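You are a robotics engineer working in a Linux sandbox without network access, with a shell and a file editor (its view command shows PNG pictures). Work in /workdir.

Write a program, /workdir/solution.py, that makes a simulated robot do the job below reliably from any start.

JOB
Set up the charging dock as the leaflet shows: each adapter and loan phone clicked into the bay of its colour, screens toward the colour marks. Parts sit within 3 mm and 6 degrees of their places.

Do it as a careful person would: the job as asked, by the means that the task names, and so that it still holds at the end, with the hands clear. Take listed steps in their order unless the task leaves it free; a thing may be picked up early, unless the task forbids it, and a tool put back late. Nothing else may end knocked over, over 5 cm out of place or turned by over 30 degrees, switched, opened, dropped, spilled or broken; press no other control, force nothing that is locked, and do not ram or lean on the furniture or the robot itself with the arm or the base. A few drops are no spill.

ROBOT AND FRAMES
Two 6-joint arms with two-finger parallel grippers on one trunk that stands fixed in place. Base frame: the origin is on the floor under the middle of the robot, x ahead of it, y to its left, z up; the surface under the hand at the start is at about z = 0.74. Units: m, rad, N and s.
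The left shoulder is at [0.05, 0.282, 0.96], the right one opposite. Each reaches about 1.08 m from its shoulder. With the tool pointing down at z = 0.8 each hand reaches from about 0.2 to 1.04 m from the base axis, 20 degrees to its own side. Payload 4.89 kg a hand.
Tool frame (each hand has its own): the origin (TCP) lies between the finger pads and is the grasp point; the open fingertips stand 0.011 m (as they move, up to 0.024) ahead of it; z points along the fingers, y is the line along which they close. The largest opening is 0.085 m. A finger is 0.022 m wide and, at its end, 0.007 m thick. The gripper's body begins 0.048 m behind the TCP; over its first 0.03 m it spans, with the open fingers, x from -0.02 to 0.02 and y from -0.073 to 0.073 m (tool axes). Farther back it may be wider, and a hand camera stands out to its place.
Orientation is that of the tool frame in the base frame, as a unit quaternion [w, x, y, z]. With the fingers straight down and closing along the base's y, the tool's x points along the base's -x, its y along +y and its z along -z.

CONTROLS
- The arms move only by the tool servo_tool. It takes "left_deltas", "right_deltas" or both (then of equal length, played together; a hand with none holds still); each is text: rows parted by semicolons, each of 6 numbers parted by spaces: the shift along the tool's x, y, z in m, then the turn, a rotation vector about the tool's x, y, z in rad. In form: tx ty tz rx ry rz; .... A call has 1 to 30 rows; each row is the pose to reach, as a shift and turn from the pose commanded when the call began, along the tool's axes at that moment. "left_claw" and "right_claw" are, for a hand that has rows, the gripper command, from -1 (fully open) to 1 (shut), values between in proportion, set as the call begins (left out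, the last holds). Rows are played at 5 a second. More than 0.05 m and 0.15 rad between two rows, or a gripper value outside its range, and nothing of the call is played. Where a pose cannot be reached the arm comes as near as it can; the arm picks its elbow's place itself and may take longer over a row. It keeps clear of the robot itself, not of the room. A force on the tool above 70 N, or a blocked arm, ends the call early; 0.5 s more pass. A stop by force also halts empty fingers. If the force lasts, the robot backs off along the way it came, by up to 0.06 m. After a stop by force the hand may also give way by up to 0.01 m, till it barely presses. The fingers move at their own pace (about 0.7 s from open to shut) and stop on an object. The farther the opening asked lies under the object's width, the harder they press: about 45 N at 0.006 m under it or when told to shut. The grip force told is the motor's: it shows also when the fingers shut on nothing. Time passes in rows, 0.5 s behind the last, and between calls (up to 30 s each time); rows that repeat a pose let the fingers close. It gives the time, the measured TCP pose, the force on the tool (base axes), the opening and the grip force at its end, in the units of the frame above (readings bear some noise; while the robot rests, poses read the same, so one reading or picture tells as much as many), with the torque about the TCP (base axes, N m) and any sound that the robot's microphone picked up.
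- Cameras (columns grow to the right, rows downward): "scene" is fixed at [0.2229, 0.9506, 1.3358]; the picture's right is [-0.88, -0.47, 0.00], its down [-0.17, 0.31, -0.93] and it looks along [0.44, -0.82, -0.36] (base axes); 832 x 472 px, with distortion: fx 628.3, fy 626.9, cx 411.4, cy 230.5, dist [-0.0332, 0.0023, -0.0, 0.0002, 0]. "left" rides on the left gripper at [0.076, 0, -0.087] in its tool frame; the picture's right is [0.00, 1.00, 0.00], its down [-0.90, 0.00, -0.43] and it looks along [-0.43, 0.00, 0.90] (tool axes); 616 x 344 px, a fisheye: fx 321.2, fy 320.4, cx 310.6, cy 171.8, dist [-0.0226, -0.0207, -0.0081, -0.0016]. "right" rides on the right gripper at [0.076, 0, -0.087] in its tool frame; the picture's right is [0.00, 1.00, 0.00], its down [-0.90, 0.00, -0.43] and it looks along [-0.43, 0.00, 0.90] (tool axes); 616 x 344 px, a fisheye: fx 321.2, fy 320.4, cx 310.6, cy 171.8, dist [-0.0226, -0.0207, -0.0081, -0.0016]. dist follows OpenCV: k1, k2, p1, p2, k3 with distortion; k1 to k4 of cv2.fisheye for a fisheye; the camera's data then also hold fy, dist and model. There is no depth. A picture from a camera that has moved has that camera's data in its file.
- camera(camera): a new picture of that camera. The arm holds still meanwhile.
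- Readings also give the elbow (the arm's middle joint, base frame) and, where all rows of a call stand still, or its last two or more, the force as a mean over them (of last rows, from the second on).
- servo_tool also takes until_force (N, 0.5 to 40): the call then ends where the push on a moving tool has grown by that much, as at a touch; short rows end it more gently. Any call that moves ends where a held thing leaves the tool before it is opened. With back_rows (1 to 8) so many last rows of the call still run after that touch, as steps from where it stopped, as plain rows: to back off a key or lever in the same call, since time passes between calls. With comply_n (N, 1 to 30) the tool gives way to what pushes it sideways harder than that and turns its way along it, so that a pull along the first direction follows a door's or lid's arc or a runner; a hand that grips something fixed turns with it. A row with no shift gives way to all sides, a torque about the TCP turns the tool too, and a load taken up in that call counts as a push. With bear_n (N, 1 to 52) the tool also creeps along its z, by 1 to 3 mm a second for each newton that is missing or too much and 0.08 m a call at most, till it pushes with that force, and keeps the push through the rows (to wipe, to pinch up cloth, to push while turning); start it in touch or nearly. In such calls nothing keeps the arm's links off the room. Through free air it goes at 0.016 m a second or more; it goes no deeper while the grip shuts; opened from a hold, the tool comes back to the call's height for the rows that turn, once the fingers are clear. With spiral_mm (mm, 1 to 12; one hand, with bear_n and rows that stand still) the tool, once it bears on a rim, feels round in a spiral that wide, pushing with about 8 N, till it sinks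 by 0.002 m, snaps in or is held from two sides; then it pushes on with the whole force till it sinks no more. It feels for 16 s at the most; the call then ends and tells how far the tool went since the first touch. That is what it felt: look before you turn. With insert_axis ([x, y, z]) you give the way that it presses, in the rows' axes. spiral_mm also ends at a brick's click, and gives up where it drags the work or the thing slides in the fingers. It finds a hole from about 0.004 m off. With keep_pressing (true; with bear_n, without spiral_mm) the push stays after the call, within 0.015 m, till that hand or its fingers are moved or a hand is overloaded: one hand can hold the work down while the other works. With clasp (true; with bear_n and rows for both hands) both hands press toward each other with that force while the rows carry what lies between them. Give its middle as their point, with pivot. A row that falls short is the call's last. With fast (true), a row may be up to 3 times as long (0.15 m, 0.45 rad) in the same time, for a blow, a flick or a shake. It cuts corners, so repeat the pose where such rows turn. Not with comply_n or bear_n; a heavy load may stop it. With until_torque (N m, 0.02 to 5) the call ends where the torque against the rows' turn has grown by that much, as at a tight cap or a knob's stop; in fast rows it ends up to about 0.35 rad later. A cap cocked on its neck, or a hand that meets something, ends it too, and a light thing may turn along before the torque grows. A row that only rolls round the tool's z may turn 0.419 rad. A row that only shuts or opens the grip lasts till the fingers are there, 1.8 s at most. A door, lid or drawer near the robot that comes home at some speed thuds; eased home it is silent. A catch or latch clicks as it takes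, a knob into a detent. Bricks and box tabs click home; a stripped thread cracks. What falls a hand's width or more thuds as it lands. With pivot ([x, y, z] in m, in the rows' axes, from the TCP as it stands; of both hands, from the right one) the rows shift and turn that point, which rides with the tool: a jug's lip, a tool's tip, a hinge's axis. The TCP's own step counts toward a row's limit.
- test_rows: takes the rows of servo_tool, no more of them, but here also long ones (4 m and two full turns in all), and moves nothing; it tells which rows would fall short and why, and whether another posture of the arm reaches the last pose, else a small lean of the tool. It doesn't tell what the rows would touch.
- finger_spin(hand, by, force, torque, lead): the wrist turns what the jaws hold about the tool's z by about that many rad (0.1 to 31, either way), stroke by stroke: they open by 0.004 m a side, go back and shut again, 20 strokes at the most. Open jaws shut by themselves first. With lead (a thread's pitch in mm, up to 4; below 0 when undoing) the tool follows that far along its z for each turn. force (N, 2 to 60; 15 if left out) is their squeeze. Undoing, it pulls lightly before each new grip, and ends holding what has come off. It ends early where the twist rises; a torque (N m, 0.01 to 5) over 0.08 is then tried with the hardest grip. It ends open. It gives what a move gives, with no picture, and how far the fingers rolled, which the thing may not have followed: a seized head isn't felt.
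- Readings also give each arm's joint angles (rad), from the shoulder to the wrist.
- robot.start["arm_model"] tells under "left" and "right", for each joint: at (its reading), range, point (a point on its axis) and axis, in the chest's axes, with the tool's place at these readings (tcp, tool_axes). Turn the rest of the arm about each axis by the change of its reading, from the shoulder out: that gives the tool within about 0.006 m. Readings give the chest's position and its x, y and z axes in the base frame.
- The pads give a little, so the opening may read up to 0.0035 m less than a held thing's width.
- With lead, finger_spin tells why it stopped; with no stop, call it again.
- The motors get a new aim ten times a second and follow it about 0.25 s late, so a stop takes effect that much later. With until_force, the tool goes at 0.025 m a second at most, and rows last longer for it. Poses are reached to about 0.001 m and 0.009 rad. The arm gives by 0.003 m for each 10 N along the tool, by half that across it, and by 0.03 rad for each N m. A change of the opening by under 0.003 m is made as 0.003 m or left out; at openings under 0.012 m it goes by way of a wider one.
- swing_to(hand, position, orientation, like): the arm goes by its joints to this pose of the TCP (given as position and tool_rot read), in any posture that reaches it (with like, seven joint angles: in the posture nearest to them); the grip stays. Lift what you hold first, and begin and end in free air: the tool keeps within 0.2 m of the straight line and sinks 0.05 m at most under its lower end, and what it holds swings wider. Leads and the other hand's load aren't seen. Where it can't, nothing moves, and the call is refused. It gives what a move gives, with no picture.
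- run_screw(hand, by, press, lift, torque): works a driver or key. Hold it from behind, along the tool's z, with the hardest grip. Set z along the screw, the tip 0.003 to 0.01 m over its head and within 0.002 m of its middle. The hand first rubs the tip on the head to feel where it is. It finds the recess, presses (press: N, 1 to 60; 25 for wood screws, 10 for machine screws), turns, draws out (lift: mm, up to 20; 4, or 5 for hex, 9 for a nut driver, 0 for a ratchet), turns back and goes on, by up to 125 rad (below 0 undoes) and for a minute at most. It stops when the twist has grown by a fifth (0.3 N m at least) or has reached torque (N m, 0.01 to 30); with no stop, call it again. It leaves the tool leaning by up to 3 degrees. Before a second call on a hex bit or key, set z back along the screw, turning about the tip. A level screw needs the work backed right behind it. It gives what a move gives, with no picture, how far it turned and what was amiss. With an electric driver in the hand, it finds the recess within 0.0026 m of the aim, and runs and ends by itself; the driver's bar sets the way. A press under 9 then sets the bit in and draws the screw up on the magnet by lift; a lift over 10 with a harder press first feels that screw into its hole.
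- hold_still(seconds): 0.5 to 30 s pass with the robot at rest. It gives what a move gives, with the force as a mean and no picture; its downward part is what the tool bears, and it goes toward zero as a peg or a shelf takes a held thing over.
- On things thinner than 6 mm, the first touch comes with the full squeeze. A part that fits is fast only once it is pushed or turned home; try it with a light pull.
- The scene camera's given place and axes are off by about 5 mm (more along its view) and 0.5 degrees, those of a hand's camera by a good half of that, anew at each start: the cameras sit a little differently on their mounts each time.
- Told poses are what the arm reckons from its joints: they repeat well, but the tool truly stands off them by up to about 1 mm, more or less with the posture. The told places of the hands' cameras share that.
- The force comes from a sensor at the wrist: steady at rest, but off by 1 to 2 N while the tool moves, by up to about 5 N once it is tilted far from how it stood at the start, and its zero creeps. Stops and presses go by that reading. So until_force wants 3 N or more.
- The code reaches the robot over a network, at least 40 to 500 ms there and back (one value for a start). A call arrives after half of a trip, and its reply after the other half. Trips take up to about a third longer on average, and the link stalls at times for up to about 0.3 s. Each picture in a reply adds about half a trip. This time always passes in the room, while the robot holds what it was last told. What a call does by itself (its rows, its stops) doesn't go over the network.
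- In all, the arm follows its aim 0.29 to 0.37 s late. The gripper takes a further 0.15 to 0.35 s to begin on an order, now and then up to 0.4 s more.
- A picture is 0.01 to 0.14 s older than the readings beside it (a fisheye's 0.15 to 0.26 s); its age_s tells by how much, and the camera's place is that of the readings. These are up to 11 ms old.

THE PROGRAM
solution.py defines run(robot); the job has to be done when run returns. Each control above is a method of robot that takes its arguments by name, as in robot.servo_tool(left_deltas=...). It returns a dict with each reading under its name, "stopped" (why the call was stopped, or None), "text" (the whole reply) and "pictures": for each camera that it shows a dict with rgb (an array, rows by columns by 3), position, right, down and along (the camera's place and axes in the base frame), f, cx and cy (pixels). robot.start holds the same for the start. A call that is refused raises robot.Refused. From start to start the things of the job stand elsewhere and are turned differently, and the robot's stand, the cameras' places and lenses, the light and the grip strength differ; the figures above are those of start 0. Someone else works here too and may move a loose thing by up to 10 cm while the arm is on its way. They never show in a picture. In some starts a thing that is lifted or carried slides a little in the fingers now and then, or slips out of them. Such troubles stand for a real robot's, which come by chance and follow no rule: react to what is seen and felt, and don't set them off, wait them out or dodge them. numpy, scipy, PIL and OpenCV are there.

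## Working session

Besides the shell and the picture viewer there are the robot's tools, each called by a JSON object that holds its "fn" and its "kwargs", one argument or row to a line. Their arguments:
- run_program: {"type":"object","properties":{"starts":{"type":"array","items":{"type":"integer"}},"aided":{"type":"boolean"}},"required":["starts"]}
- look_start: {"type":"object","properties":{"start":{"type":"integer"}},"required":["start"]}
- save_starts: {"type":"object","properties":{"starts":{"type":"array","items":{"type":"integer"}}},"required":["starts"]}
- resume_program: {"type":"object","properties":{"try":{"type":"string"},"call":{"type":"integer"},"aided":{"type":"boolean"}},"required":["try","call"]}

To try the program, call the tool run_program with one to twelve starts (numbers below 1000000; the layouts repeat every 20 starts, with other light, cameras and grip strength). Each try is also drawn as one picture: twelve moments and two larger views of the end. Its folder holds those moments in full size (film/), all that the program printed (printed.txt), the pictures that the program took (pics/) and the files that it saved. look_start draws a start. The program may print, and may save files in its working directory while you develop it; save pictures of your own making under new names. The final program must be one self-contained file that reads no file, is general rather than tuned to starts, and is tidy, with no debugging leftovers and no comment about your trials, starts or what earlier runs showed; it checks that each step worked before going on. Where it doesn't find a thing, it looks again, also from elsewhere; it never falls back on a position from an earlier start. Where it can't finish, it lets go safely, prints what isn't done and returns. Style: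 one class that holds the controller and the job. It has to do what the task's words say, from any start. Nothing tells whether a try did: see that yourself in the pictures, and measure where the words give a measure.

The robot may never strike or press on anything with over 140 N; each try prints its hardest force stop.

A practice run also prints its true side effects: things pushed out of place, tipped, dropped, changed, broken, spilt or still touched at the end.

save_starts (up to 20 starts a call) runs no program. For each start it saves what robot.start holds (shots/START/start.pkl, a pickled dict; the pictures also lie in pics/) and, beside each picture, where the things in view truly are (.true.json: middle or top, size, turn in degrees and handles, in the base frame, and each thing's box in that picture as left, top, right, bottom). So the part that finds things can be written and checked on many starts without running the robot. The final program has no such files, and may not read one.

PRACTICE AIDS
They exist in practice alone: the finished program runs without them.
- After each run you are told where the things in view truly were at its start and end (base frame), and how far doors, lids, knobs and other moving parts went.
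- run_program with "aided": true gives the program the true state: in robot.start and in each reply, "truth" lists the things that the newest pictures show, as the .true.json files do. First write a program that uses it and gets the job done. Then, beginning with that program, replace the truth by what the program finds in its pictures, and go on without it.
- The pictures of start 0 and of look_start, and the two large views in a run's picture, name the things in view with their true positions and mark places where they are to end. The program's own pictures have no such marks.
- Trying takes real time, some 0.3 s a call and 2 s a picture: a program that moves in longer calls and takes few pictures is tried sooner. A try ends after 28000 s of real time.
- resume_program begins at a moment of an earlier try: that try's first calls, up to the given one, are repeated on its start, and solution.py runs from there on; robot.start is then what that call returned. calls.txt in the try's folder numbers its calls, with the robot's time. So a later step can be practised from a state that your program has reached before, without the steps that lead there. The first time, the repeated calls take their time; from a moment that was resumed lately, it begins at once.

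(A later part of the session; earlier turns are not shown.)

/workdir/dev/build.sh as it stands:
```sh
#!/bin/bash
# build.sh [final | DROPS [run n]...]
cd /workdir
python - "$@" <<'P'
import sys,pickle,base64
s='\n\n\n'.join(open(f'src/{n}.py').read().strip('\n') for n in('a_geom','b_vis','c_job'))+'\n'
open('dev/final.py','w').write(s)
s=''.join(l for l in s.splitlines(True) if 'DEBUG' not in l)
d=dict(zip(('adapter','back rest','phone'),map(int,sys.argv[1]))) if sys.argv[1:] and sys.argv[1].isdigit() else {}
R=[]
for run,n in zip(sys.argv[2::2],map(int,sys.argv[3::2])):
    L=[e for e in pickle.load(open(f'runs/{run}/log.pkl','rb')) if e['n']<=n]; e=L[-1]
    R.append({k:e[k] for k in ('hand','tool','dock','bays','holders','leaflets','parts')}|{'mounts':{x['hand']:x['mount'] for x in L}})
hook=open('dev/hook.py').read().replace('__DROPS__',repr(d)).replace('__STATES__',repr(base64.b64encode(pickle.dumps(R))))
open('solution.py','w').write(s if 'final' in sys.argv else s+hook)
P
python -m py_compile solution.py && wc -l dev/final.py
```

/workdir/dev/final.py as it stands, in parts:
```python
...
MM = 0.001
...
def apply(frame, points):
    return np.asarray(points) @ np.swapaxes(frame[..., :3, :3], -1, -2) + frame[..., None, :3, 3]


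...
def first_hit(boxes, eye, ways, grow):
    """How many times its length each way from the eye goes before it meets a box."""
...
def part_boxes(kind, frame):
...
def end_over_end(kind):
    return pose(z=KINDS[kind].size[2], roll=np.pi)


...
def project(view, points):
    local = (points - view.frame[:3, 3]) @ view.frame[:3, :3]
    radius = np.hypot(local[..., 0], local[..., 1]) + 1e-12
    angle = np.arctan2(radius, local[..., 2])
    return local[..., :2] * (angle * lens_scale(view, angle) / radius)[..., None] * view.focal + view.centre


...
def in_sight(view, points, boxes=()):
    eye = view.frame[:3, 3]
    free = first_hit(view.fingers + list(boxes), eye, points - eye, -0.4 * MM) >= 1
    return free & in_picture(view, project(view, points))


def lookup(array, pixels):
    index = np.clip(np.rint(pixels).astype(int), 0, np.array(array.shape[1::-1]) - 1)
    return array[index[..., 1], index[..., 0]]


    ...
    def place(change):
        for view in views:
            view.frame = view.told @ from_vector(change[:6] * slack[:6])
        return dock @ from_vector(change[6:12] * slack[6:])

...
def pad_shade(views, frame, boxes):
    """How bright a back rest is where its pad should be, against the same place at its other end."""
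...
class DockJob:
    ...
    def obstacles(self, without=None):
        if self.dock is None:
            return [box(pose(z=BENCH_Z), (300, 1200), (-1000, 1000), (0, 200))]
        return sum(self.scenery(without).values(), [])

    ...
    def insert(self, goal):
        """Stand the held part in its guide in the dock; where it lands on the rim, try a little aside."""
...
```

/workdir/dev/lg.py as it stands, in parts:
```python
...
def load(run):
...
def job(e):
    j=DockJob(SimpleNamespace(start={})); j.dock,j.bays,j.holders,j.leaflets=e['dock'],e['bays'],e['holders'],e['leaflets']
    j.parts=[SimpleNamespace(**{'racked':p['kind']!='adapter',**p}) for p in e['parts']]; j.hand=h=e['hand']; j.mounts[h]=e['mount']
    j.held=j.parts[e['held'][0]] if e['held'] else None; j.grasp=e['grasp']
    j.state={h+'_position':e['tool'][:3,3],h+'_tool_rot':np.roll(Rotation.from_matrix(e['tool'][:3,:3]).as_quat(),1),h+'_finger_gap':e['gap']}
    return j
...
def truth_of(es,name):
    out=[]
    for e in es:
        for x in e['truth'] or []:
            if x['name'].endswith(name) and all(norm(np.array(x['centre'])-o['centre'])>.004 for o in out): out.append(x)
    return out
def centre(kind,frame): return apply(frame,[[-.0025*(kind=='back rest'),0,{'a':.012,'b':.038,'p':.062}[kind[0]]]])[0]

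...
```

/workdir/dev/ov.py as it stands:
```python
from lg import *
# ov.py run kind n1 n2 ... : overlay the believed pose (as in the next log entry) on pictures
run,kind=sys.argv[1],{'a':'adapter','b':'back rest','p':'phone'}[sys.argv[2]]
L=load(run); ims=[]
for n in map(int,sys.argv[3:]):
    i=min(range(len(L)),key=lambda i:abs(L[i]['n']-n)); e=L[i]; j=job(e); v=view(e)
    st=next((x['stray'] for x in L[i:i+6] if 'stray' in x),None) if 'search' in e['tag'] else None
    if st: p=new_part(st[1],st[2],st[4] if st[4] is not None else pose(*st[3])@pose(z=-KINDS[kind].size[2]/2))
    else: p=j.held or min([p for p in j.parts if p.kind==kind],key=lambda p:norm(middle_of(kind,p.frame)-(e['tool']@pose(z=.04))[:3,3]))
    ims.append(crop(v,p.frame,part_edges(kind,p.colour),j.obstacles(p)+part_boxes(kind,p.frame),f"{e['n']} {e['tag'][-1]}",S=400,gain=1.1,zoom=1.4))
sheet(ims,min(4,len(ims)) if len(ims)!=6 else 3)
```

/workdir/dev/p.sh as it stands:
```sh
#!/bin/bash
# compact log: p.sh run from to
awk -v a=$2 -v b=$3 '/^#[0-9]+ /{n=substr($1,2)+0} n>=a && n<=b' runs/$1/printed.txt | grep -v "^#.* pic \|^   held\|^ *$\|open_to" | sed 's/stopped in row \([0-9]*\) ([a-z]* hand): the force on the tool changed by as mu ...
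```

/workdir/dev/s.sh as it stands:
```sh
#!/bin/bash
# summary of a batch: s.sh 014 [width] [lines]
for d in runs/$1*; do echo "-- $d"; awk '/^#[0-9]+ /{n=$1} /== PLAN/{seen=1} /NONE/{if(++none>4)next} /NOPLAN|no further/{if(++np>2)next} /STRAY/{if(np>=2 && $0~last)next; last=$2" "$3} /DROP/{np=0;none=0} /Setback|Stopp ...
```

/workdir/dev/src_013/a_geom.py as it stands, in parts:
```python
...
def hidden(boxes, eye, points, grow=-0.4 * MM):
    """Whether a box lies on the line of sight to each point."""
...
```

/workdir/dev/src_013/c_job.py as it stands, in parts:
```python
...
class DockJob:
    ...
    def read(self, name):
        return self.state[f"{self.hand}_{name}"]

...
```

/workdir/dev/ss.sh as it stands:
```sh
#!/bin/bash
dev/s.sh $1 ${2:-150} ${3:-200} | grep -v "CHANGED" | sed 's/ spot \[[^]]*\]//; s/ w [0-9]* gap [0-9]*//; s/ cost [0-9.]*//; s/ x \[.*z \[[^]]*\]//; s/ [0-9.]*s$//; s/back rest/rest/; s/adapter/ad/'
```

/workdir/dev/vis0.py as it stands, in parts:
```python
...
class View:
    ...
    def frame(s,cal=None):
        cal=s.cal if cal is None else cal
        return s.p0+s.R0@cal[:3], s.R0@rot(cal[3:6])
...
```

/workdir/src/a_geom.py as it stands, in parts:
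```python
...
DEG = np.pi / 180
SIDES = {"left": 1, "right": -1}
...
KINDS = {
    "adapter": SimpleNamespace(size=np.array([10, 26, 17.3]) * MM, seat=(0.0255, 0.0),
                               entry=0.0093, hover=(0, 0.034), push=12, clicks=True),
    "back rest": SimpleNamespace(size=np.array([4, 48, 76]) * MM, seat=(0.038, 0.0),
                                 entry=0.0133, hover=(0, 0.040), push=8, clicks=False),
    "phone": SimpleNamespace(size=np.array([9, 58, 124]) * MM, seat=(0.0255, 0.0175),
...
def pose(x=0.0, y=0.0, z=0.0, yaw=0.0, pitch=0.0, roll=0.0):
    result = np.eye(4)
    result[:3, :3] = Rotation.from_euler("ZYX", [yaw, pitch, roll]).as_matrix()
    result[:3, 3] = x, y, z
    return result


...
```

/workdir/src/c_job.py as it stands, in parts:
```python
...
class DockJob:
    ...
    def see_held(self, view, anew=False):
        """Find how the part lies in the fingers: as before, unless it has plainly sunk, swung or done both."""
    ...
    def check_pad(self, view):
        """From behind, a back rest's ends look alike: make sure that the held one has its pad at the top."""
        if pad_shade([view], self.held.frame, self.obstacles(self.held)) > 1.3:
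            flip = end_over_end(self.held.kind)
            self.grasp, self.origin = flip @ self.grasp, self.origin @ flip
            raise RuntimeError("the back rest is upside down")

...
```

View /workdir/dev/a.png

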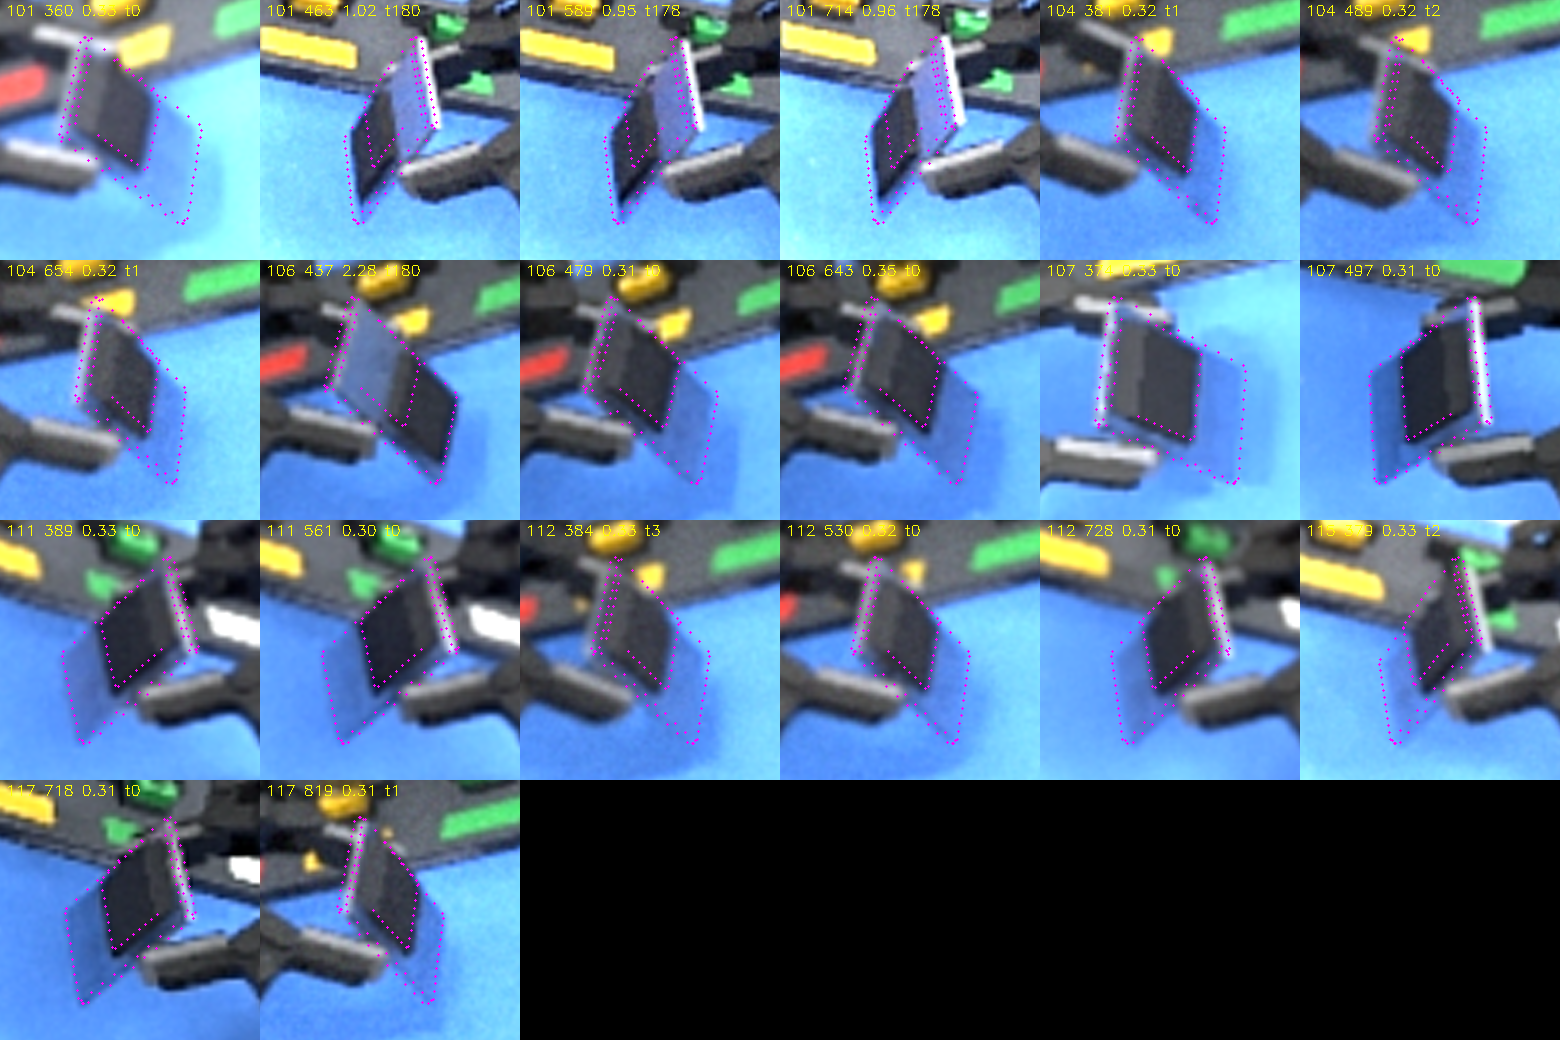

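```bash
cd /workdir && export OMP_NUM_THREADS=1; cat dev/t20.py; cat > dev/t40.py <<'E'
from lg import *
import multiprocessing as mp
def one(run):
    run=run[5:]; L=load(run); out=[]
    for i,e in enumerate(L[:-1]):
        if 'look_across' in e['tag'] or e['tag'][-1]=='inspect_rest':
            nxt=L[i+1] if 'look_across' in e['tag'] else e
            if not nxt['held'] or not e['truth'] or len(out)>24: continue
            j=job(e); p=j.parts[nxt['held'][0]]
            t=min(truth_of([e],'back rest'),key=lambda t:norm(t['centre']-centre(p.kind,p.frame)))
            out.append((e['tag'][-1],(inv(e['tool'])@p.frame)[0,0]<0,t['tilt']>90,pad_shade([view(e)],p.frame,j.obstacles(p))))
    return out
if __name__=='__main__':
    R=sum(mp.Pool(2).map(one,sorted(glob.glob('runs/023*')),1),[])
    for k in sorted({r[:3] for r in R}): print(k,np.sort([r[3] for r in R if r[:3]==k]))
E
python3 dev/t40.py
python3 - <<'E'
import sys; sys.path.insert(0,'dev'); from rep import rep
rep('b','''    pad = np.array([(x, y, z) for x, y in pad for z in range(45, 64, 2)]) * MM
    shades = []
    for trial in (frame, frame @ end_over_end("back rest")):
        points, hiding = apply(trial, pad), boxes + part_boxes("back rest", trial)
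        shades.append(np.concatenate([lookup(view.image, project(view, points[in_sight(view, points, hiding)]))[:, 2]
                                      for view in views]))
''','''    pad = np.array([(x, y, z) for x, y in pad for z in range(44, 65)]) * MM
    flip = end_over_end("back rest")

    def samples(view, trial):
        points, eye = apply(trial, pad), view.frame[:3, 3]
        shown = in_sight(view, points, boxes + part_boxes("back rest", trial))
        telling = np.isinf(first_hit(part_boxes("back rest", trial @ flip)[1:], eye, points - eye, MM))
        return lookup(view.image, project(view, points[shown & telling]))[:, 2]

    shades = [np.concatenate([samples(view, trial) for view in views]) for trial in (frame, frame @ flip)]
''','if min(map(len, shades)) > 5 else 1','if min(map(len, shades)) > 8 else 1')
E
cp dev/final.py dev/final_old.py; dev/build.sh; python3 dev/t40.py
```

```text
from lg import *
import final
# all first-spot stray searches after the first survey: refit
ims=[]
for run in sorted(sum([glob.glob(f'runs/{a}*') for a in sys.argv[2:]],[])):
    L=load(run[5:]); first=[e for e in L if 'pick' in e['tag']][0]['n']; done=[]
    for e in L:
        if 'stray' not in e or e['n']<first or e['stray'][1][0] not in sys.argv[1]: continue
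        k,kind,colour,spot,F0=e['stray']
        j,V,p,spot,es=stray_case(run[5:],e['n'])
        T=[x for x in truth_of(es,kind) if not any(norm(centre(kind,q.frame)-x['centre'])<.006 for q in j.parts if q.kind==kind)]
        t=min(T,key=lambda x:norm(x['centre']-spot),default=None)
        if not t or norm(t['centre']-spot)>.06 or t['centre'] in done: continue
        done.append(t['centre']); t0=time.time()
        seats=[s@pose(z=.002,yaw=u) for u in (0,np.pi) for b in j.empty_bays(kind) if norm((s:=j.seat(kind,b))[:2,3]-spot[:2])<.04]
        F=find_stray(V,p,spot,j.obstacles(),seats)
        print(run[5:],e['n'],name_of(p),'NONE' if F is None else f"{((t['centre']-centre(kind,F))*1000).round(1)} tilt {t['tilt']}/{np.arccos(np.clip(F[2,2],-1,1))/DEG:.0f} yaw {t['yaw']:.0f}/{np.arctan2(-F[1,1],-F[0,1])/DEG:.0f} q {match(V,p,F,j.obstacles(),GRIPPED).quality:.2f}"+(' shade %.2f'%pad_shade(V,F,j.obstacles()) if kind[0]=='b' else ''),'%.0fs'%(time.time()-t0),flush=True)
('inspect_rest', np.False_, False) [1 1 1 1 1 1 1 1 1 1 1 1 1 1 1 1 1 1 1 1 1 1 1 1 1]
('inspect_rest', np.False_, True) [1 1 1 1]
('inspect_rest', np.True_, False) [0.25 0.28 0.28 0.29 0.3  0.3  0.3  0.3  0.3  0.31 0.31 0.31 0.31 0.31 0.32 0.32 0.32 0.32 0.32 0.32 0.32 0.32 0.32 0.32 0.32 0.32 0.33 0.33 0.33 0.34 0.35 0.35 0.36]
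('look_across', np.False_, False) [0.3  0.3  0.31 0.31 0.31 0.31 0.31 0.31 0.31 0.32 0.32 0.32 0.32 0.32 0.32 0.32 0.32 0.33 0.33 0.33 0.33 0.33 0.33 0.34 0.35 0.35]
('look_across', np.False_, True) [0.95 0.96 1.02 1.21 2.28]
1546 dev/final.py
('inspect_rest', np.False_, False) [1 1 1 1 1 1 1 1 1 1 1 1 1 1 1 1 1 1 1 1 1 1 1 1 1]
('inspect_rest', np.False_, True) [1 1 1 1]
('inspect_rest', np.True_, False) [0.25 0.27 0.28 0.29 0.29 0.3  0.3  0.3  0.3  0.31 0.31 0.31 0.31 0.31 0.31 0.31 0.31 0.32 0.32 0.32 0.32 0.32 0.32 0.32 0.32 0.33 0.33 0.33 0.33 0.34 0.34 0.34 0.36]
('look_across', np.False_, False) [0.29 0.3  0.3  0.3  0.3  0.31 0.31 0.31 0.32 0.32 0.32 0.32 0.32 0.32 0.32 0.32 0.32 0.33 0.33 0.33 0.33 0.33 0.33 0.34 0.35 0.35]
('look_across', np.False_, True) [1.25 1.29 1.55 2.1  2.32]
```

```bash
cd /workdir && export OMP_NUM_THREADS=1; python3 - <<'E'
import sys; sys.path.insert(0,'dev'); from rep import rep
rep('b','if min(map(len, shades)) > 8 else 1','if min(map(len, shades)) > 8 else np.nan',
'''    """How bright a back rest is where its pad should be, against the same place at its other end."""''',
'''    """How bright a back rest is where its pad should be, against the same place at its other end; nan if hidden."""''')
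rep('c','''self.obstacles(self.held)) > 1.3:''','''self.obstacles(self.held)) > 0.7:''',
'''        side = SIDES[self.hand]
        if place[0, 0] < 0:
''','''        side, from_behind = SIDES[self.hand], place[0, 0] < 0
        if from_behind:
''','''        self.check_pad(view)
        self.see_held(view, anew=True)
''','''        if not from_behind:
            self.check_pad(view)
        self.see_held(view, anew=True)
''')
E
dev/build.sh; (python3 dev/t20.py a 020 021 022 > dev/o1.txt & python3 dev/t20.py a 016 019 023 > dev/o2.txt; wait); cat dev/o1.txt dev/o2.txt | wc -l; cat dev/o1.txt dev/o2.txt | sed 's/adapter//; s/_start/ /' | awk '{q=$(NF-1)} q<0.68 || /NONE/'
```

```text
1547 dev/final.py
106
020 17 227 yellow  NONE 5s
021 5 102 red  [ 1.  -0.4  0. ] tilt 90/90 yaw 96/-85 q 0.67 5s
022 2 167 green  [ 1.4 -1.7 -3.5] tilt 42/43 yaw -130/-145 q 0.52 5s
022 2 242 green  [0.3 0.1 0. ] tilt 90/90 yaw -116/-115 q 0.67 5s
022 2 283 yellow  NONE 5s
016 1 240 green  [-0.9 -1.  -0. ] tilt 0/0 yaw -90/89 q 0.67 5s
023 117 153 red  NONE 5s
023 117 221 white  [ 0.2  1.1 -4.8] tilt 90/12 yaw 18/-96 q 0.56 5s
023 117 352 red  [1.4 6.6 0.1] tilt 90/90 yaw -91/176 q 0.50 5s
023 117 499 red  [-3.6 -5.3 -1.7] tilt 89/96 yaw -90/161 q 0.54 5s
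023 117 538 red  [ 0.9 -1.  -0. ] tilt 90/90 yaw -89/-177 q 0.50 5s
```

```bash
cd /workdir && export OMP_NUM_THREADS=1; cat dev/t21.py; python3 dev/t21.py 023_start117 352 | cut -c1-170 | head -20
```

```text
from lg import *
import final
final.DEBUG.append(0); ims=[]
for run,n in zip(sys.argv[1::2],map(int,sys.argv[2::2])):
    del final.DEBUG[1:]
    j,V,p,spot,es=stray_case(run,n); kind=p.kind; t=min(truth_of(es,kind),key=lambda x:norm(x['centre']-spot)); print(t['centre'],t['yaw'],t['tilt'],spot)
    F=find_stray(V,p,spot,j.obstacles(),[])
    for d in final.DEBUG[1:]:
        if d[0]=='sil': print('sil',d[1],(t['centre']-centre(kind,d[2][0]))*1000,d[2][0][:3,0],d[2][0][:3,2])
    fs=sorted([d for d in final.DEBUG[1:] if d[0]=='fit'],key=lambda d:-d[2].weight)
    for d in fs[:4]: print(d[1][0],'%.2f %.0f'%(d[2].quality,d[2].weight),(t['centre']-centre(kind,d[2].frame))*1000,d[2].frame[:3,0],d[2].frame[:3,2])
    F=fs[0][2].frame
    ims+=[crop(v,F,part_edges(kind,p.colour),j.obstacles()+part_boxes(kind,F),run,S=260,gain=1.3,zoom=1.8) for v in V]
sheet(ims,6)
[0.888, -0.217, 0.745] -91.0 90 [ 0.89 -0.22  0.74]
sil [0.16 0.16 0.16] [-0.16 -0.13  0.  ] [ 0.  0. -1.] [0.09 1.   0.  ]
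sil [0.06 0.06 0.06] [ -2.01  -0.78 -14.  ] [-0.  0. -1.] [-0.93  0.37  0.  ]
sil [0.17 0.17 0.17] [-1.78 -1.16 -1.73] [ 0.49  0.16 -0.86] [-0.09  0.99  0.14]
3 0.52 40 [1.39 6.64 0.05] [-0.  0. -1.] [-0.06 -1.   -0.  ]
3 0.52 40 [1.39 6.64 0.05] [ 0. -0.  1.] [-0.06 -1.   -0.  ]
3 0.50 33 [1.31 6.71 0.06] [-0.  0. -1.] [-0.05 -1.   -0.  ]
3 0.50 33 [1.31 6.71 0.06] [ 0. -0.  1.] [-0.05 -1.   -0.  ]
```

View /workdir/dev/a.png

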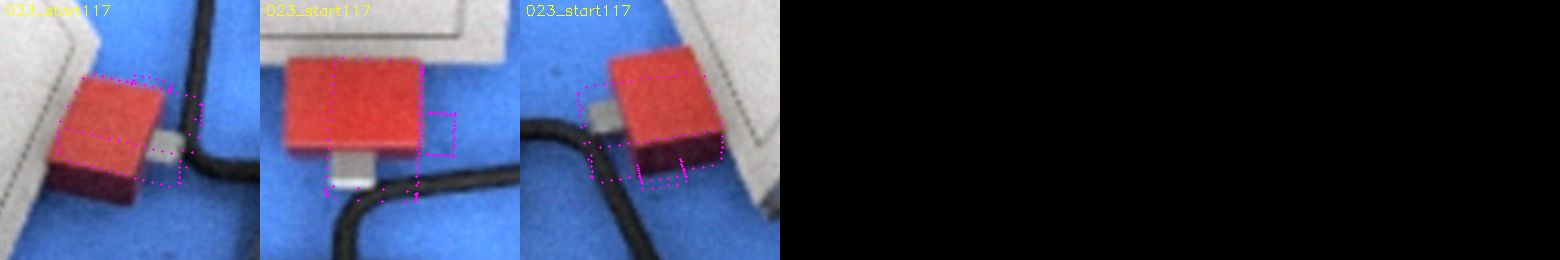

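```bash
cd /workdir && export OMP_NUM_THREADS=1; python3 - <<'E'
import sys; sys.path.insert(0,'dev'); from rep import rep
rep('a','''def squared(grasp''','''def lookalikes(kind):
    """The turns of a part that hardly change its silhouette."""
    middle = pose(z=KINDS[kind].size[2] / 2)
    turns = product((0,), range(0, 360, 90)) if kind == "adapter" else product((0, 180), (0, 180))
    return [middle @ pose(yaw=yaw * DEG, roll=roll * DEG) @ inv(middle) for yaw, roll in turns]


def squared(grasp''')
rep('b','''    flips = [flip @ pose(yaw=yaw) for flip in (pose(), end_over_end(part.kind)) for yaw in (0, np.pi)]
''','','boxes, level), flips):','boxes, level), lookalikes(part.kind)):')
E
dev/build.sh; cp dev/o1.txt dev/o1a.txt; cp dev/o2.txt dev/o2a.txt; (python3 dev/t20.py a 020 021 022 > dev/o1.txt & python3 dev/t20.py a 016 019 023 > dev/o2.txt; wait); cat dev/o1.txt dev/o2.txt | sed 's/adapter//; s/_start/ /' | awk '{q=$(NF-1)} q<0.68 || /NONE/ || /117/'
```

```text
1553 dev/final.py
020 17 227 yellow  NONE 4s
021 5 102 red  [ 1.  -0.4  0. ] tilt 90/90 yaw 96/-85 q 0.67 5s
022 2 167 green  [ 1.4 -1.7 -3.5] tilt 42/43 yaw -130/-145 q 0.52 4s
022 2 242 green  [0.3 0.1 0. ] tilt 90/90 yaw -116/-115 q 0.67 5s
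016 1 240 green  [-0.9 -1.  -0. ] tilt 0/0 yaw -90/89 q 0.67 5s
023 117 109 white  [ 0.8 -0.2 -0. ] tilt 90/90 yaw 59/58 q 0.74 4s
023 117 153 red  [ 0.8 -0.3 -0.5] tilt 114/111 yaw -90/89 q 0.84 4s
023 117 221 white  [0.9 0.2 0. ] tilt 90/90 yaw 18/34 q 0.75 5s
023 117 352 red  [ 0.3 -0.7 -0. ] tilt 90/90 yaw -91/89 q 0.79 5s
023 117 398 white  [ 0.4 -1.1 -0. ] tilt 90/90 yaw -125/-123 q 0.71 4s
023 117 499 red  [ 0.1  0.2 -0. ] tilt 89/90 yaw -90/90 q 0.77 5s
023 117 538 red  [ 0.4 -0.1 -0. ] tilt 90/90 yaw -89/91 q 0.79 5s
023 117 578 red  [-0.  -0.4 -0. ] tilt 90/90 yaw -89/91 q 0.83 5s
```

```bash
cd /workdir && python3 - <<'E'
import sys; sys.path.insert(0,'dev'); from rep import rep
rep('a','''    upright = np.array([0.0, 0.0, 1.0])
''','''    upward = np.array([0.0, 0.0, 1.0])
''','np.cos(angle)[:, None] * upright)','np.cos(angle)[:, None] * upward)','np.cross(outward, upright)','np.cross(outward, upward)')
rep('b','''    line = pixels[:, None] + normals[:, None] * steps[:, None]
''','''    across = pixels[:, None] + normals[:, None] * steps[:, None]
''','(line + k * way)','(across + k * way)')
E
dev/build.sh final; python3 -m pyflakes solution.py 2>&1 | head; awk 'length>120{print FILENAME":"FNR": "length}' solution.py; grep -n "DEBUG\|print(" solution.py; python3 - <<'E'
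import ast,re
s=open('/workdir/solution.py').read(); t=ast.parse(s)
names=[n.name for n in ast.walk(t) if isinstance(n,ast.FunctionDef)]+[x.id for n in t.body if isinstance(n,ast.Assign) for x in ast.walk(n.targets[0]) if isinstance(x,ast.Name)]
print([n for n in names if len(re.findall(r'\b'+n+r'\b',s))<2])
E
dev/build.sh
```

```text
1553 dev/final.py
python3.13: No module named pyflakes
solution.py:303: 124
solution.py:422: 123
solution.py:438: 123
solution.py:448: 121
solution.py:816: 125
solution.py:894: 121
solution.py:1046: 122
solution.py:1331: 121
solution.py:1493: 121
1532:                    print(f"Setback: {trouble}.")
1542:            print(f"Stopped: {trouble}.")
1544:        print("Not done: " + ", ".join(left) + "." if left else "The dock is set up.")
['__init__']
1553 dev/final.py
```

{"fn": "run_program", "kwargs": {
  "starts": [20,26,37,32],
  "aided": true
}}

```text
start 20: the program ran to its end; ended at 1112 s after 621 calls; force stops 0; side effects: none; picture: runs/024_start20/film.png
truly, at the start (base frame, m): back rest middle [0.724, -0.241, 0.79], turned -117.0 degrees; back rest middle [0.767, -0.263, 0.79], turned -117.0 degrees; back rest middle [0.81, -0.285, 0.79], turned -117.0 degrees; back rest middle [0.853, -0.307, 0.79], turned -117.0 degrees; charging adapter middle [0.747, -0.007, 0.752], turned 159.0 degrees; loan phone middle [0.815, 0.24, 0.814], turned -82.0 degrees; charging adapter middle [0.776, 0.143, 0.752], turned -119.0 degrees; loan phone middle [0.91, 0.254, 0.814], turned -82.0 degrees; charging adapter middle [0.744, -0.109, 0.752], turned -102.0 degrees; loan phone middle [0.767, 0.233, 0.814], turned -82.0 degrees; charging adapter middle [0.811, -0.072, 0.752], turned 57.0 degrees; loan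 phone middle [0.862, 0.247, 0.814], turned -82.0 degrees; thumb nut middle [0.54, 0.62, 0.747], turned -90.0 degrees; thumb nut middle [0.54, 0.562, 0.747], turned -90.0 degrees; thumb nut middle [0.54, 0.504, 0.747], turned -90.0 degrees; pressure pad middle [0.53, 0.75, 0.744], turned -90.0 degrees
truly, at the end (base frame, m): back rest middle [0.875, 0.082, 0.792], turned -90.0 degrees; back rest middle [0.875, -0.006, 0.792], turned -90.0 degrees; back rest middle [0.875, -0.094, 0.792], turned -90.0 degrees; back rest middle [0.874, -0.182, 0.792], turned -90.0 degrees; charging adapter middle [0.865, 0.082, 0.766], turned -90.0 degrees; loan phone middle [0.866, 0.082, 0.834], turned -90.0 degrees; charging adapter middle [0.865, -0.006, 0.766], turned -90.0 degrees; loan phone middle [0.865, -0.006, 0.834], turned -91.0 degrees; charging adapter middle [0.865, -0.094, 0.766], turned 90.0 degrees; loan phone middle [0.865, -0.094, 0.834], turned -91.0 degrees; charging adapter middle [0.865, -0.182, 0.766], turned 89.0 degrees; loan phone middle [0.865, -0.182, 0.834], turned -89.0 degrees; thumb nut middle [0.54, 0.446, 0.747], turned -90.0 degrees; thumb nut middle [0.54, 0.504, 0.747], turned -90.0 degrees; black plug middle [0.511, -0.536, 0.746], turned 0.0 degrees; rubber buffer middle [0.61, 0.446, 0.745], turned -90.0 degrees
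                                                                                                                                                                                                                                                                                                                                                                                                                                                                                                                                                                                                                                                                                                                                                                                                                                                                                                                                                                                                                                                                                                                                                                                                                                                                                                                                                                                                                                                                                                                                                                                                                                                                                                                                                                                                                                                                                                                                                                                                                                                                                                                                                                                                                                                                                                                                                                                                                                                                                                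                                                                    
END 1111.7 wall 1170 cpu 94 {}

start 26: the program ran to its end; ended at 779 s after 481 calls; force stops 0; side effects: none; picture: runs/024_start26/film.png
truly, at the start (base frame, m): back rest middle [0.79, -0.193, 0.79], turned -92.0 degrees; back rest middle [0.838, -0.195, 0.79], turned -92.0 degrees; back rest middle [0.886, -0.196, 0.79], turned -92.0 degrees; back rest middle [0.934, -0.198, 0.79], turned -92.0 degrees; charging adapter middle [0.807, 0.099, 0.752], turned -165.0 degrees; loan phone middle [0.762, 0.39, 0.814], turned -80.0 degrees; charging adapter middle [0.793, 0.157, 0.752], turned -167.0 degrees; loan phone middle [0.857, 0.406, 0.814], turned -80.0 degrees; charging adapter middle [0.815, -0.009, 0.752], turned 102.0 degrees; loan phone middle [0.715, 0.382, 0.814], turned -80.0 degrees; charging adapter middle [0.859, -0.123, 0.752], turned -104.0 degrees; loan phone middle [0.81, 0.398, 0.814], turned -80.0 degrees; power supply middle [0.765, -0.405, 0.795], turned -90.0 degrees; red plug middle [0.656, -0.374, 0.746], turned 0.0 degrees; black plug middle [0.511, -0.386, 0.746], turned 0.0 degrees; back rest holder middle [0.865, -0.196, 0.757], turned -92.0 degrees
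truly, at the end (base frame, m): back rest middle [0.875, 0.232, 0.792], turned -90.0 degrees; back rest middle [0.875, 0.144, 0.792], turned -90.0 degrees; back rest middle [0.875, 0.056, 0.792], turned -90.0 degrees; back rest middle [0.875, -0.032, 0.792], turned -90.0 degrees; charging adapter middle [0.865, 0.232, 0.766], turned -90.0 degrees; loan phone middle [0.866, 0.232, 0.834], turned -90.0 degrees; charging adapter middle [0.865, 0.144, 0.766], turned -90.0 degrees; loan phone middle [0.866, 0.144, 0.834], turned -89.0 degrees; charging adapter middle [0.865, 0.056, 0.766], turned -90.0 degrees; loan phone middle [0.865, 0.056, 0.834], turned -89.0 degrees; charging adapter middle [0.865, -0.032, 0.766], turned 90.0 degrees; loan phone middle [0.865, -0.032, 0.834], turned -89.0 degrees; black plug middle [0.511, -0.386, 0.746], turned 0.0 degrees; white plug middle [0.566, -0.518, 0.744], turned 0.0 degrees; yellow plug middle [0.611, -0.484, 0.746], turned 0.0 degrees; red plug middle [0.656, -0.374, 0.746], turned 0.0 degrees
                                                                                                                                                                                                                                                                                                                                                                                                                                                                                                                                                                                                                                                                                                                                                                                                                                                                                                                                                                                                                                                                                                                                                                                                                                                                                                                                                                                             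                                                                                                                                                                                                                                                                                                                                                                                                                                                                                                                                                                                                                                                                                                                                                                                                                                                                                                                                                                                                                                                                                                                                                                         
END 779.3 wall 905 cpu 45 {}

start 37: the program ran to its end; ended at 744 s after 436 calls; force stops 0; side effects: none; picture: runs/024_start37/film.png
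truly, at the start (base frame, m): back rest middle [0.691, -0.318, 0.79], turned -90.0 degrees; back rest middle [0.739, -0.319, 0.79], turned -90.0 degrees; back rest middle [0.787, -0.319, 0.79], turned -90.0 degrees; back rest middle [0.835, -0.319, 0.79], turned -90.0 degrees; charging adapter middle [0.732, -0.426, 0.752], turned -115.0 degrees; loan phone middle [0.701, 0.267, 0.814], turned -108.0 degrees; charging adapter middle [0.822, -0.246, 0.752], turned 20.0 degrees; loan phone middle [0.792, 0.236, 0.814], turned -108.0 degrees; charging adapter middle [0.868, -0.088, 0.752], turned 78.0 degrees; loan phone middle [0.656, 0.282, 0.814], turned -108.0 degrees; charging adapter middle [0.725, -0.209, 0.752], turned 18.0 degrees; loan phone middle [0.747, 0.251, 0.814], turned -108.0 degrees; phone holder middle [0.724, 0.259, 0.757], turned -108.0 degrees; back rest holder middle [0.767, -0.319, 0.757], turned -90.0 degrees; red plug middle [0.606, -0.524, 0.746], turned 0.0 degrees; power supply middle [0.715, -0.555, 0.795], turned -90.0 degrees
truly, at the end (base frame, m): back rest middle [0.825, 0.082, 0.792], turned -90.0 degrees; back rest middle [0.825, -0.006, 0.792], turned -90.0 degrees; back rest middle [0.824, -0.094, 0.792], turned -90.0 degrees; back rest middle [0.825, -0.182, 0.792], turned -90.0 degrees; charging adapter middle [0.815, 0.082, 0.766], turned -90.0 degrees; loan phone middle [0.816, 0.082, 0.834], turned -90.0 degrees; charging adapter middle [0.815, -0.006, 0.766], turned -90.0 degrees; loan phone middle [0.815, -0.006, 0.834], turned -90.0 degrees; charging adapter middle [0.815, -0.094, 0.766], turned -90.0 degrees; loan phone middle [0.815, -0.094, 0.834], turned -90.0 degrees; charging adapter middle [0.815, -0.182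, 0.766], turned -91.0 degrees; loan phone middle [0.815, -0.182, 0.834], turned -88.0 degrees; thumb nut middle [0.49, 0.446, 0.747], turned -90.0 degrees; thumb nut middle [0.49, 0.504, 0.747], turned -90.0 degrees; rubber buffer middle [0.56, 0.446, 0.745], turned -90.0 degrees; black plug middle [0.461, -0.536, 0.746], turned 0.0 degrees
                                                                                                                                                                                                                                                                                                                                                                                                                                                                                                                                                                                                                                                                                                                                                                                                                                                                                                                                                                                                                                                                                                                                                                                                                                                                                                                                                                                                                                                                                                                                                                                                                                                                                                                                                                                                                                                                                                                                                                                                                                                                                                                                        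                                                                                                                                                                                                                                                                                                                                                                                                                              
END 743.6 wall 883 cpu 58 {}

start 32: the program ran to its end; ended at 749 s after 441 calls; force stops 0; side effects: none; picture: runs/024_start32/film.png
truly, at the start (base frame, m): back rest middle [0.675, -0.254, 0.79], turned -102.0 degrees; back rest middle [0.722, -0.263, 0.79], turned -102.0 degrees; back rest middle [0.769, -0.273, 0.79], turned -102.0 degrees; back rest middle [0.816, -0.283, 0.79], turned -102.0 degrees; charging adapter middle [0.721, 0.0, 0.752], turned -11.0 degrees; loan phone middle [0.71, 0.269, 0.814], turned -72.0 degrees; charging adapter middle [0.648, -0.048, 0.752], turned 159.0 degrees; loan phone middle [0.801, 0.298, 0.814], turned -72.0 degrees; charging adapter middle [0.706, -0.048, 0.752], turned -71.0 degrees; loan phone middle [0.664, 0.254, 0.814], turned -72.0 degrees; charging adapter middle [0.759, -0.11, 0.752], turned -180.0 degrees; loan phone middle [0.755, 0.284, 0.814], turned -72.0 degrees; phone holder middle [0.733, 0.276, 0.757], turned -72.0 degrees; back rest holder middle [0.748, -0.269, 0.757], turned -102.0 degrees; red plug middle [0.606, -0.474, 0.746], turned 0.0 degrees; black plug middle [0.461, -0.486, 0.746], turned 0.0 degrees
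truly, at the end (base frame, m): back rest middle [0.825, 0.132, 0.792], turned -90.0 degrees; back rest middle [0.825, 0.044, 0.792], turned -90.0 degrees; back rest middle [0.825, -0.044, 0.792], turned -90.0 degrees; back rest middle [0.825, -0.132, 0.792], turned -90.0 degrees; charging adapter middle [0.815, 0.132, 0.766], turned -90.0 degrees; loan phone middle [0.816, 0.132, 0.834], turned -89.0 degrees; charging adapter middle [0.815, 0.044, 0.766], turned -90.0 degrees; loan phone middle [0.816, 0.044, 0.834], turned -90.0 degrees; charging adapter middle [0.815, -0.044, 0.766], turned 90.0 degrees; loan phone middle [0.815, -0.044, 0.834], turned -90.0 degrees; charging adapter middle [0.815, -0.132, 0.766], turned -90.0 degrees; loan phone middle [0.815, -0.132, 0.834], turned -90.0 degrees; black plug middle [0.461, -0.486, 0.746], turned 0.0 degrees; thumb nut middle [0.49, 0.496, 0.747], turned -90.0 degrees; thumb nut middle [0.49, 0.554, 0.747], turned -90.0 degrees; rubber buffer middle [0.56, 0.496, 0.745], turned -90.0 degrees
                                                                                                                                                                                                                                                                                                                                                                                                                                                                                                                                                                                                                                                                                                                                                                                                                                                                                                                                                                                                                                                                                                                                                                                                                                                                                                                                                                                        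                                                                                                                                                                                                                                                                                                                                                                                                                                                                                                                                                                                                                                                                                                                                                                                                                                                                                                                                                                                                                                                                                                                                                                              
END 749.3 wall 883 cpu 52 {}
```

```bash
cd /workdir && for s in 20 26 32 37; do dev/ss.sh 024_start$s; done; dev/build.sh final; for n in 303 422 438 448 816 894 1046 1331 1493; do sed -n "${n}p" solution.py; done; grep -n -B3 -A3 "^# ---.*vision" solution.py; grep -h "grasp_force\|open_to" runs/024_start20/printed.txt | sed -n '5,9p'
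```

```text
-- runs/024_start20
#149 PLAN white ad right bite 3.8 tilts 15 15 VIA [-75 -0 -14 -0 0 0]
#160 REAL SLIP
#187 STRAY white ad 3 q 0.67 ([0.798, -0.046, 0.745], 33.0, 90) TRUE [0.4 0.8 0.1] 90/90
#187 PLAN white ad right bite 7.1 tilts 15 15 VIA [-68 5 -9 107 34 -107]
#206 PLAN white ad right bite 6.4 tilts 60 30 VIA [-75 -0 -14 -0 0 0]
#456 the white phone is not where it was.
#490 STRAY white phone 6 q 0.88 ([0.778, -0.169, 0.753], -97.0, 97) TRUE [-1 -0 0.7] 97/97
#490 PLAN white phone right bite 7.8 tilts 7 0 VIA [-69 36 -10 28 -87 28]
#499 REAL SLIP
#532 STRAY white phone 6 q 0.90 ([0.781, -0.173, 0.753], -93.0, 98) TRUE [-0.5 -0.2 0.7] 98/9
#532 PLAN white phone right bite 6.2 tilts 7 15 VIA [-69 36 -10 28 -87 28]
#549 PLAN white phone right bite 5.3 tilts 45 45 VIA [26 -132 17 -0 -0 180]
-- runs/024_start26
#92 PLAN red ad left bite 10.8 tilts 0 0 VIA [-75 -0 -14 -0 0 0]
#137 PLAN green ad left bite 5.0 tilts 15 15 VIA [-75 -0 -14 -0 0 0]
#183 PLAN white ad right bite 11.0 tilts 0 0 VIA [-75 -0 -14 -0 0 0]
-- runs/024_start32
#138 REAL SLIP
#165 STRAY red ad 3 q 0.91 ([0.788, 0.08, 0.766], 54.0, 0) TRUE [0.2 0.9 -0] 0/0
#172 STRAY white ad 3 q 0.90 ([0.759, -0.11, 0.752], -180.0, 0) TRUE [-0.4 0.4 -0] 0/0
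#172 PLAN white ad right bite 10.8 tilts 0 0 VIA [-75 0 -14 -0 0 0]
-- runs/024_start37
#122 NOPLAN yellow ad
#122 PLAN yellow ad right bite 4.6 tilts 0 0 VIA [-75 -0 -14 -0 -0 -70]
#139 the yellow ad had to be laid down anew.
#165 STRAY yellow ad 3 q 0.82 ([0.713, -0.051, 0.752], 19.0, 0) TRUE [-0.3 -0.8 0] 0/0
#199 PLAN green ad right bite 8.0 tilts 0 0 VIA [-75 0 -14 -0 0 0]
1553 dev/final.py
    return np.vstack([box_points(*piece, counts) for piece, counts in zip(part_boxes(kind, frame), ((2, 4, 7), (2, 2, 2)))])
        return [grip(kind, yaw, *row) for yaw in (0, 180) for row in ((0, -6.5, 5.5, 0), (15, -1, 8.5, 1), (30, 2, 11, 1))]
        zs = [z + 11 * abs(sin) for z in (1.3, 4, 10)] if kind == "adapter" else (0.3 * height, 0.65 * height, height - 24)
    """For each axis of a part as it lies and each lean of the hand, the fullest grips that the things round it allow."""
        for part in (new_part("phone", colour, slot, True), new_part("back rest", None, slot @ pose(pitch=REST_LEAN), True)):
    frames = from_vector(random.normal(0, np.repeat([0.13 * norm(size), 2], 3), (1800, 6)) * free + np.r_[spot, 0, 0, 0])
        marks = {colour: [box(self.dock @ pose(y=y), (-8, 8), (-27, 27), (-0.7, 0.1))] for colour, y in self.bays.items()}
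        holds = self.holds(part, place, firm_grips(part.kind) + other_grips(part.kind) * (len(stages) > 1) + list(grips))
        """Bring one part a move nearer to its bay: strays first, then the nearest in a holder, troublesome ones last."""
536-    return np.vstack(edges)
537-
538-
539:# ---------------------------------------------------------------- vision
540-
541-def white_samples(picture):
542-    """The tints of some bright, nearly colourless pixels."""
#95 open_to l {'left_claw': 0.10588235294117643} [0.4209, 0.3797, 1.0598] [0.3, -0.1, 0.0] 0.0385   
#102 open_to l {'left_claw': 0.6705882352941176} [0.7487, -0.0005, 0.7687] [0.1, 0.1, 0.3] 0.026   
#111 open_to l {'left_claw': 0.19999999999999996} [0.8564, 0.0814, 0.7868] [0.2, 0.2, 0.2] 0.0341   
#115 open_to l {'left_claw': 0.6470588235294118} [0.864, 0.0806, 0.8188] [0.0, 0.2, 0.2] 0.0147   
#122 open_to l {'left_claw': 0.10588235294117643} [0.7231, -0.0113, 1.0521] [0.4, 0.4, -0.2] 0.0381   
```

```bash
cd /workdir && export OMP_NUM_THREADS=1; dev/p.sh 024_start20 436 458; python3 dev/ov.py 024_start20 p 443 446 448 450
```

```text
   see_held white phone [-0.1  0.4  0.   0.1  0.  -0. ] [0.62 0.64]
   see_dock [ 0. -0.  0.  0. -0. -0.] 0.00
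#437 insert l {'uf': 6} [0.8573, -0.1822, 0.8955] [-1.2, 0.4, 0.2] 0.0583   TRUE [ 2.5  2.1 -0. ] 2/0
#438 insert l {'uf': 7} [0.8577, -0.1822, 0.8919] [0.0, -0.1, 1.1] 0.0583 STOP7  TRUE [1.7 2.2 0.5] 3/0
#439 insert l  [0.8576, -0.1832, 0.9036] [-0.1, -0.4, -0.7] 0.0583   TRUE [0.9 2.2 0.9] 3/0
   see_held white phone [-5.1  0.4  0.   0.2  2.8 -0.1] [0.58 0.6 ]
   see_dock [ 0. -0.  0.  0. -0. -0.] 0.00
#441 insert l {'uf': 6} [0.8592, -0.1814, 0.8986] [-1.9, 0.2, 0.6] 0.0583   TRUE [1.4 1.7 0.7] 3/0
   see_held white phone [-8.7  0.1  0.7  0.   5.  -0.1] [0.57 0.59]
   see_dock [ 0. -0.  0.  0. -0. -0.] 0.00
#443 insert l {'uf': 6} [0.8589, -0.1823, 0.893] [-1.3, 0.5, 0.2] 0.0583   TRUE [-0.7  1.9  0.4] 4/0
#444 insert l {'uf': 7} [0.8579, -0.1824, 0.8909] [0.0, -0.2, 1.0] 0.0583 STOP7  TRUE [-0.2  2.1  0.5] 4/1
#445 insert l  [0.8588, -0.1824, 0.9026] [-0.1, -0.4, -1.2] 0.0583   TRUE [-0.8  2.3  0.8] 4/0
   see_held white phone [-0.1 -0.4  0.  -0.1  0.  -0. ] [0.41 0.52]
   see_dock [ 0. -0.  0.  0. -0. -0.] 0.00
#447 insert l {'uf': 6} [0.8578, -0.1818, 0.8972] [-0.2, -0.3, -0.3] 0.0583   TRUE [-0.6  3.   1.2] 4/0
   see_held white phone [-0.1 -0.3  0.  -0.   0.  -0. ] [0.37 0.4 ]
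   see_dock [ 0. -0.  0.  0. -0. -0.] 0.00
#449 insert l {'uf': 6} [0.857, -0.182, 0.8935] [0.0, -0.2, -0.4] 0.0583   TRUE [-0.3  3.3  0.9] 5/0
#450 insert l {'uf': 7} [0.8569, -0.1817, 0.8841] [0.4, -0.3, 1.5] 0.0583 STOP12TRUE [-0.9  3.   1.2] 4/0
#451 press l {'bear_n': 28} [0.8573, -0.1811, 0.8837] [0.4, 1.1, 26.7] 0.0581   TRUE [-2.4  2.6  1.5] 5/2
#453 release l  [0.8586, -0.181, 0.9109] [0.1, -0.3, 0.2] 0.0669   
#454 travel l  [0.4181, 0.379, 1.0576] [0.3, 0.0, 0.2] 0.0669   
#455 travel r  [0.8635, -0.1834, 0.9402] [0.2, -0.4, 0.0] 0.0568   
   LOSE white phone is not where it was q 0.17 TRUE [ 1.5 89.   0.6] 0/0
Setback: the white phone is not where it was.
#458 release r  [0.8633, -0.1835, 0.9848] [0.4, -0.1, -0.5] 0.0649   
```

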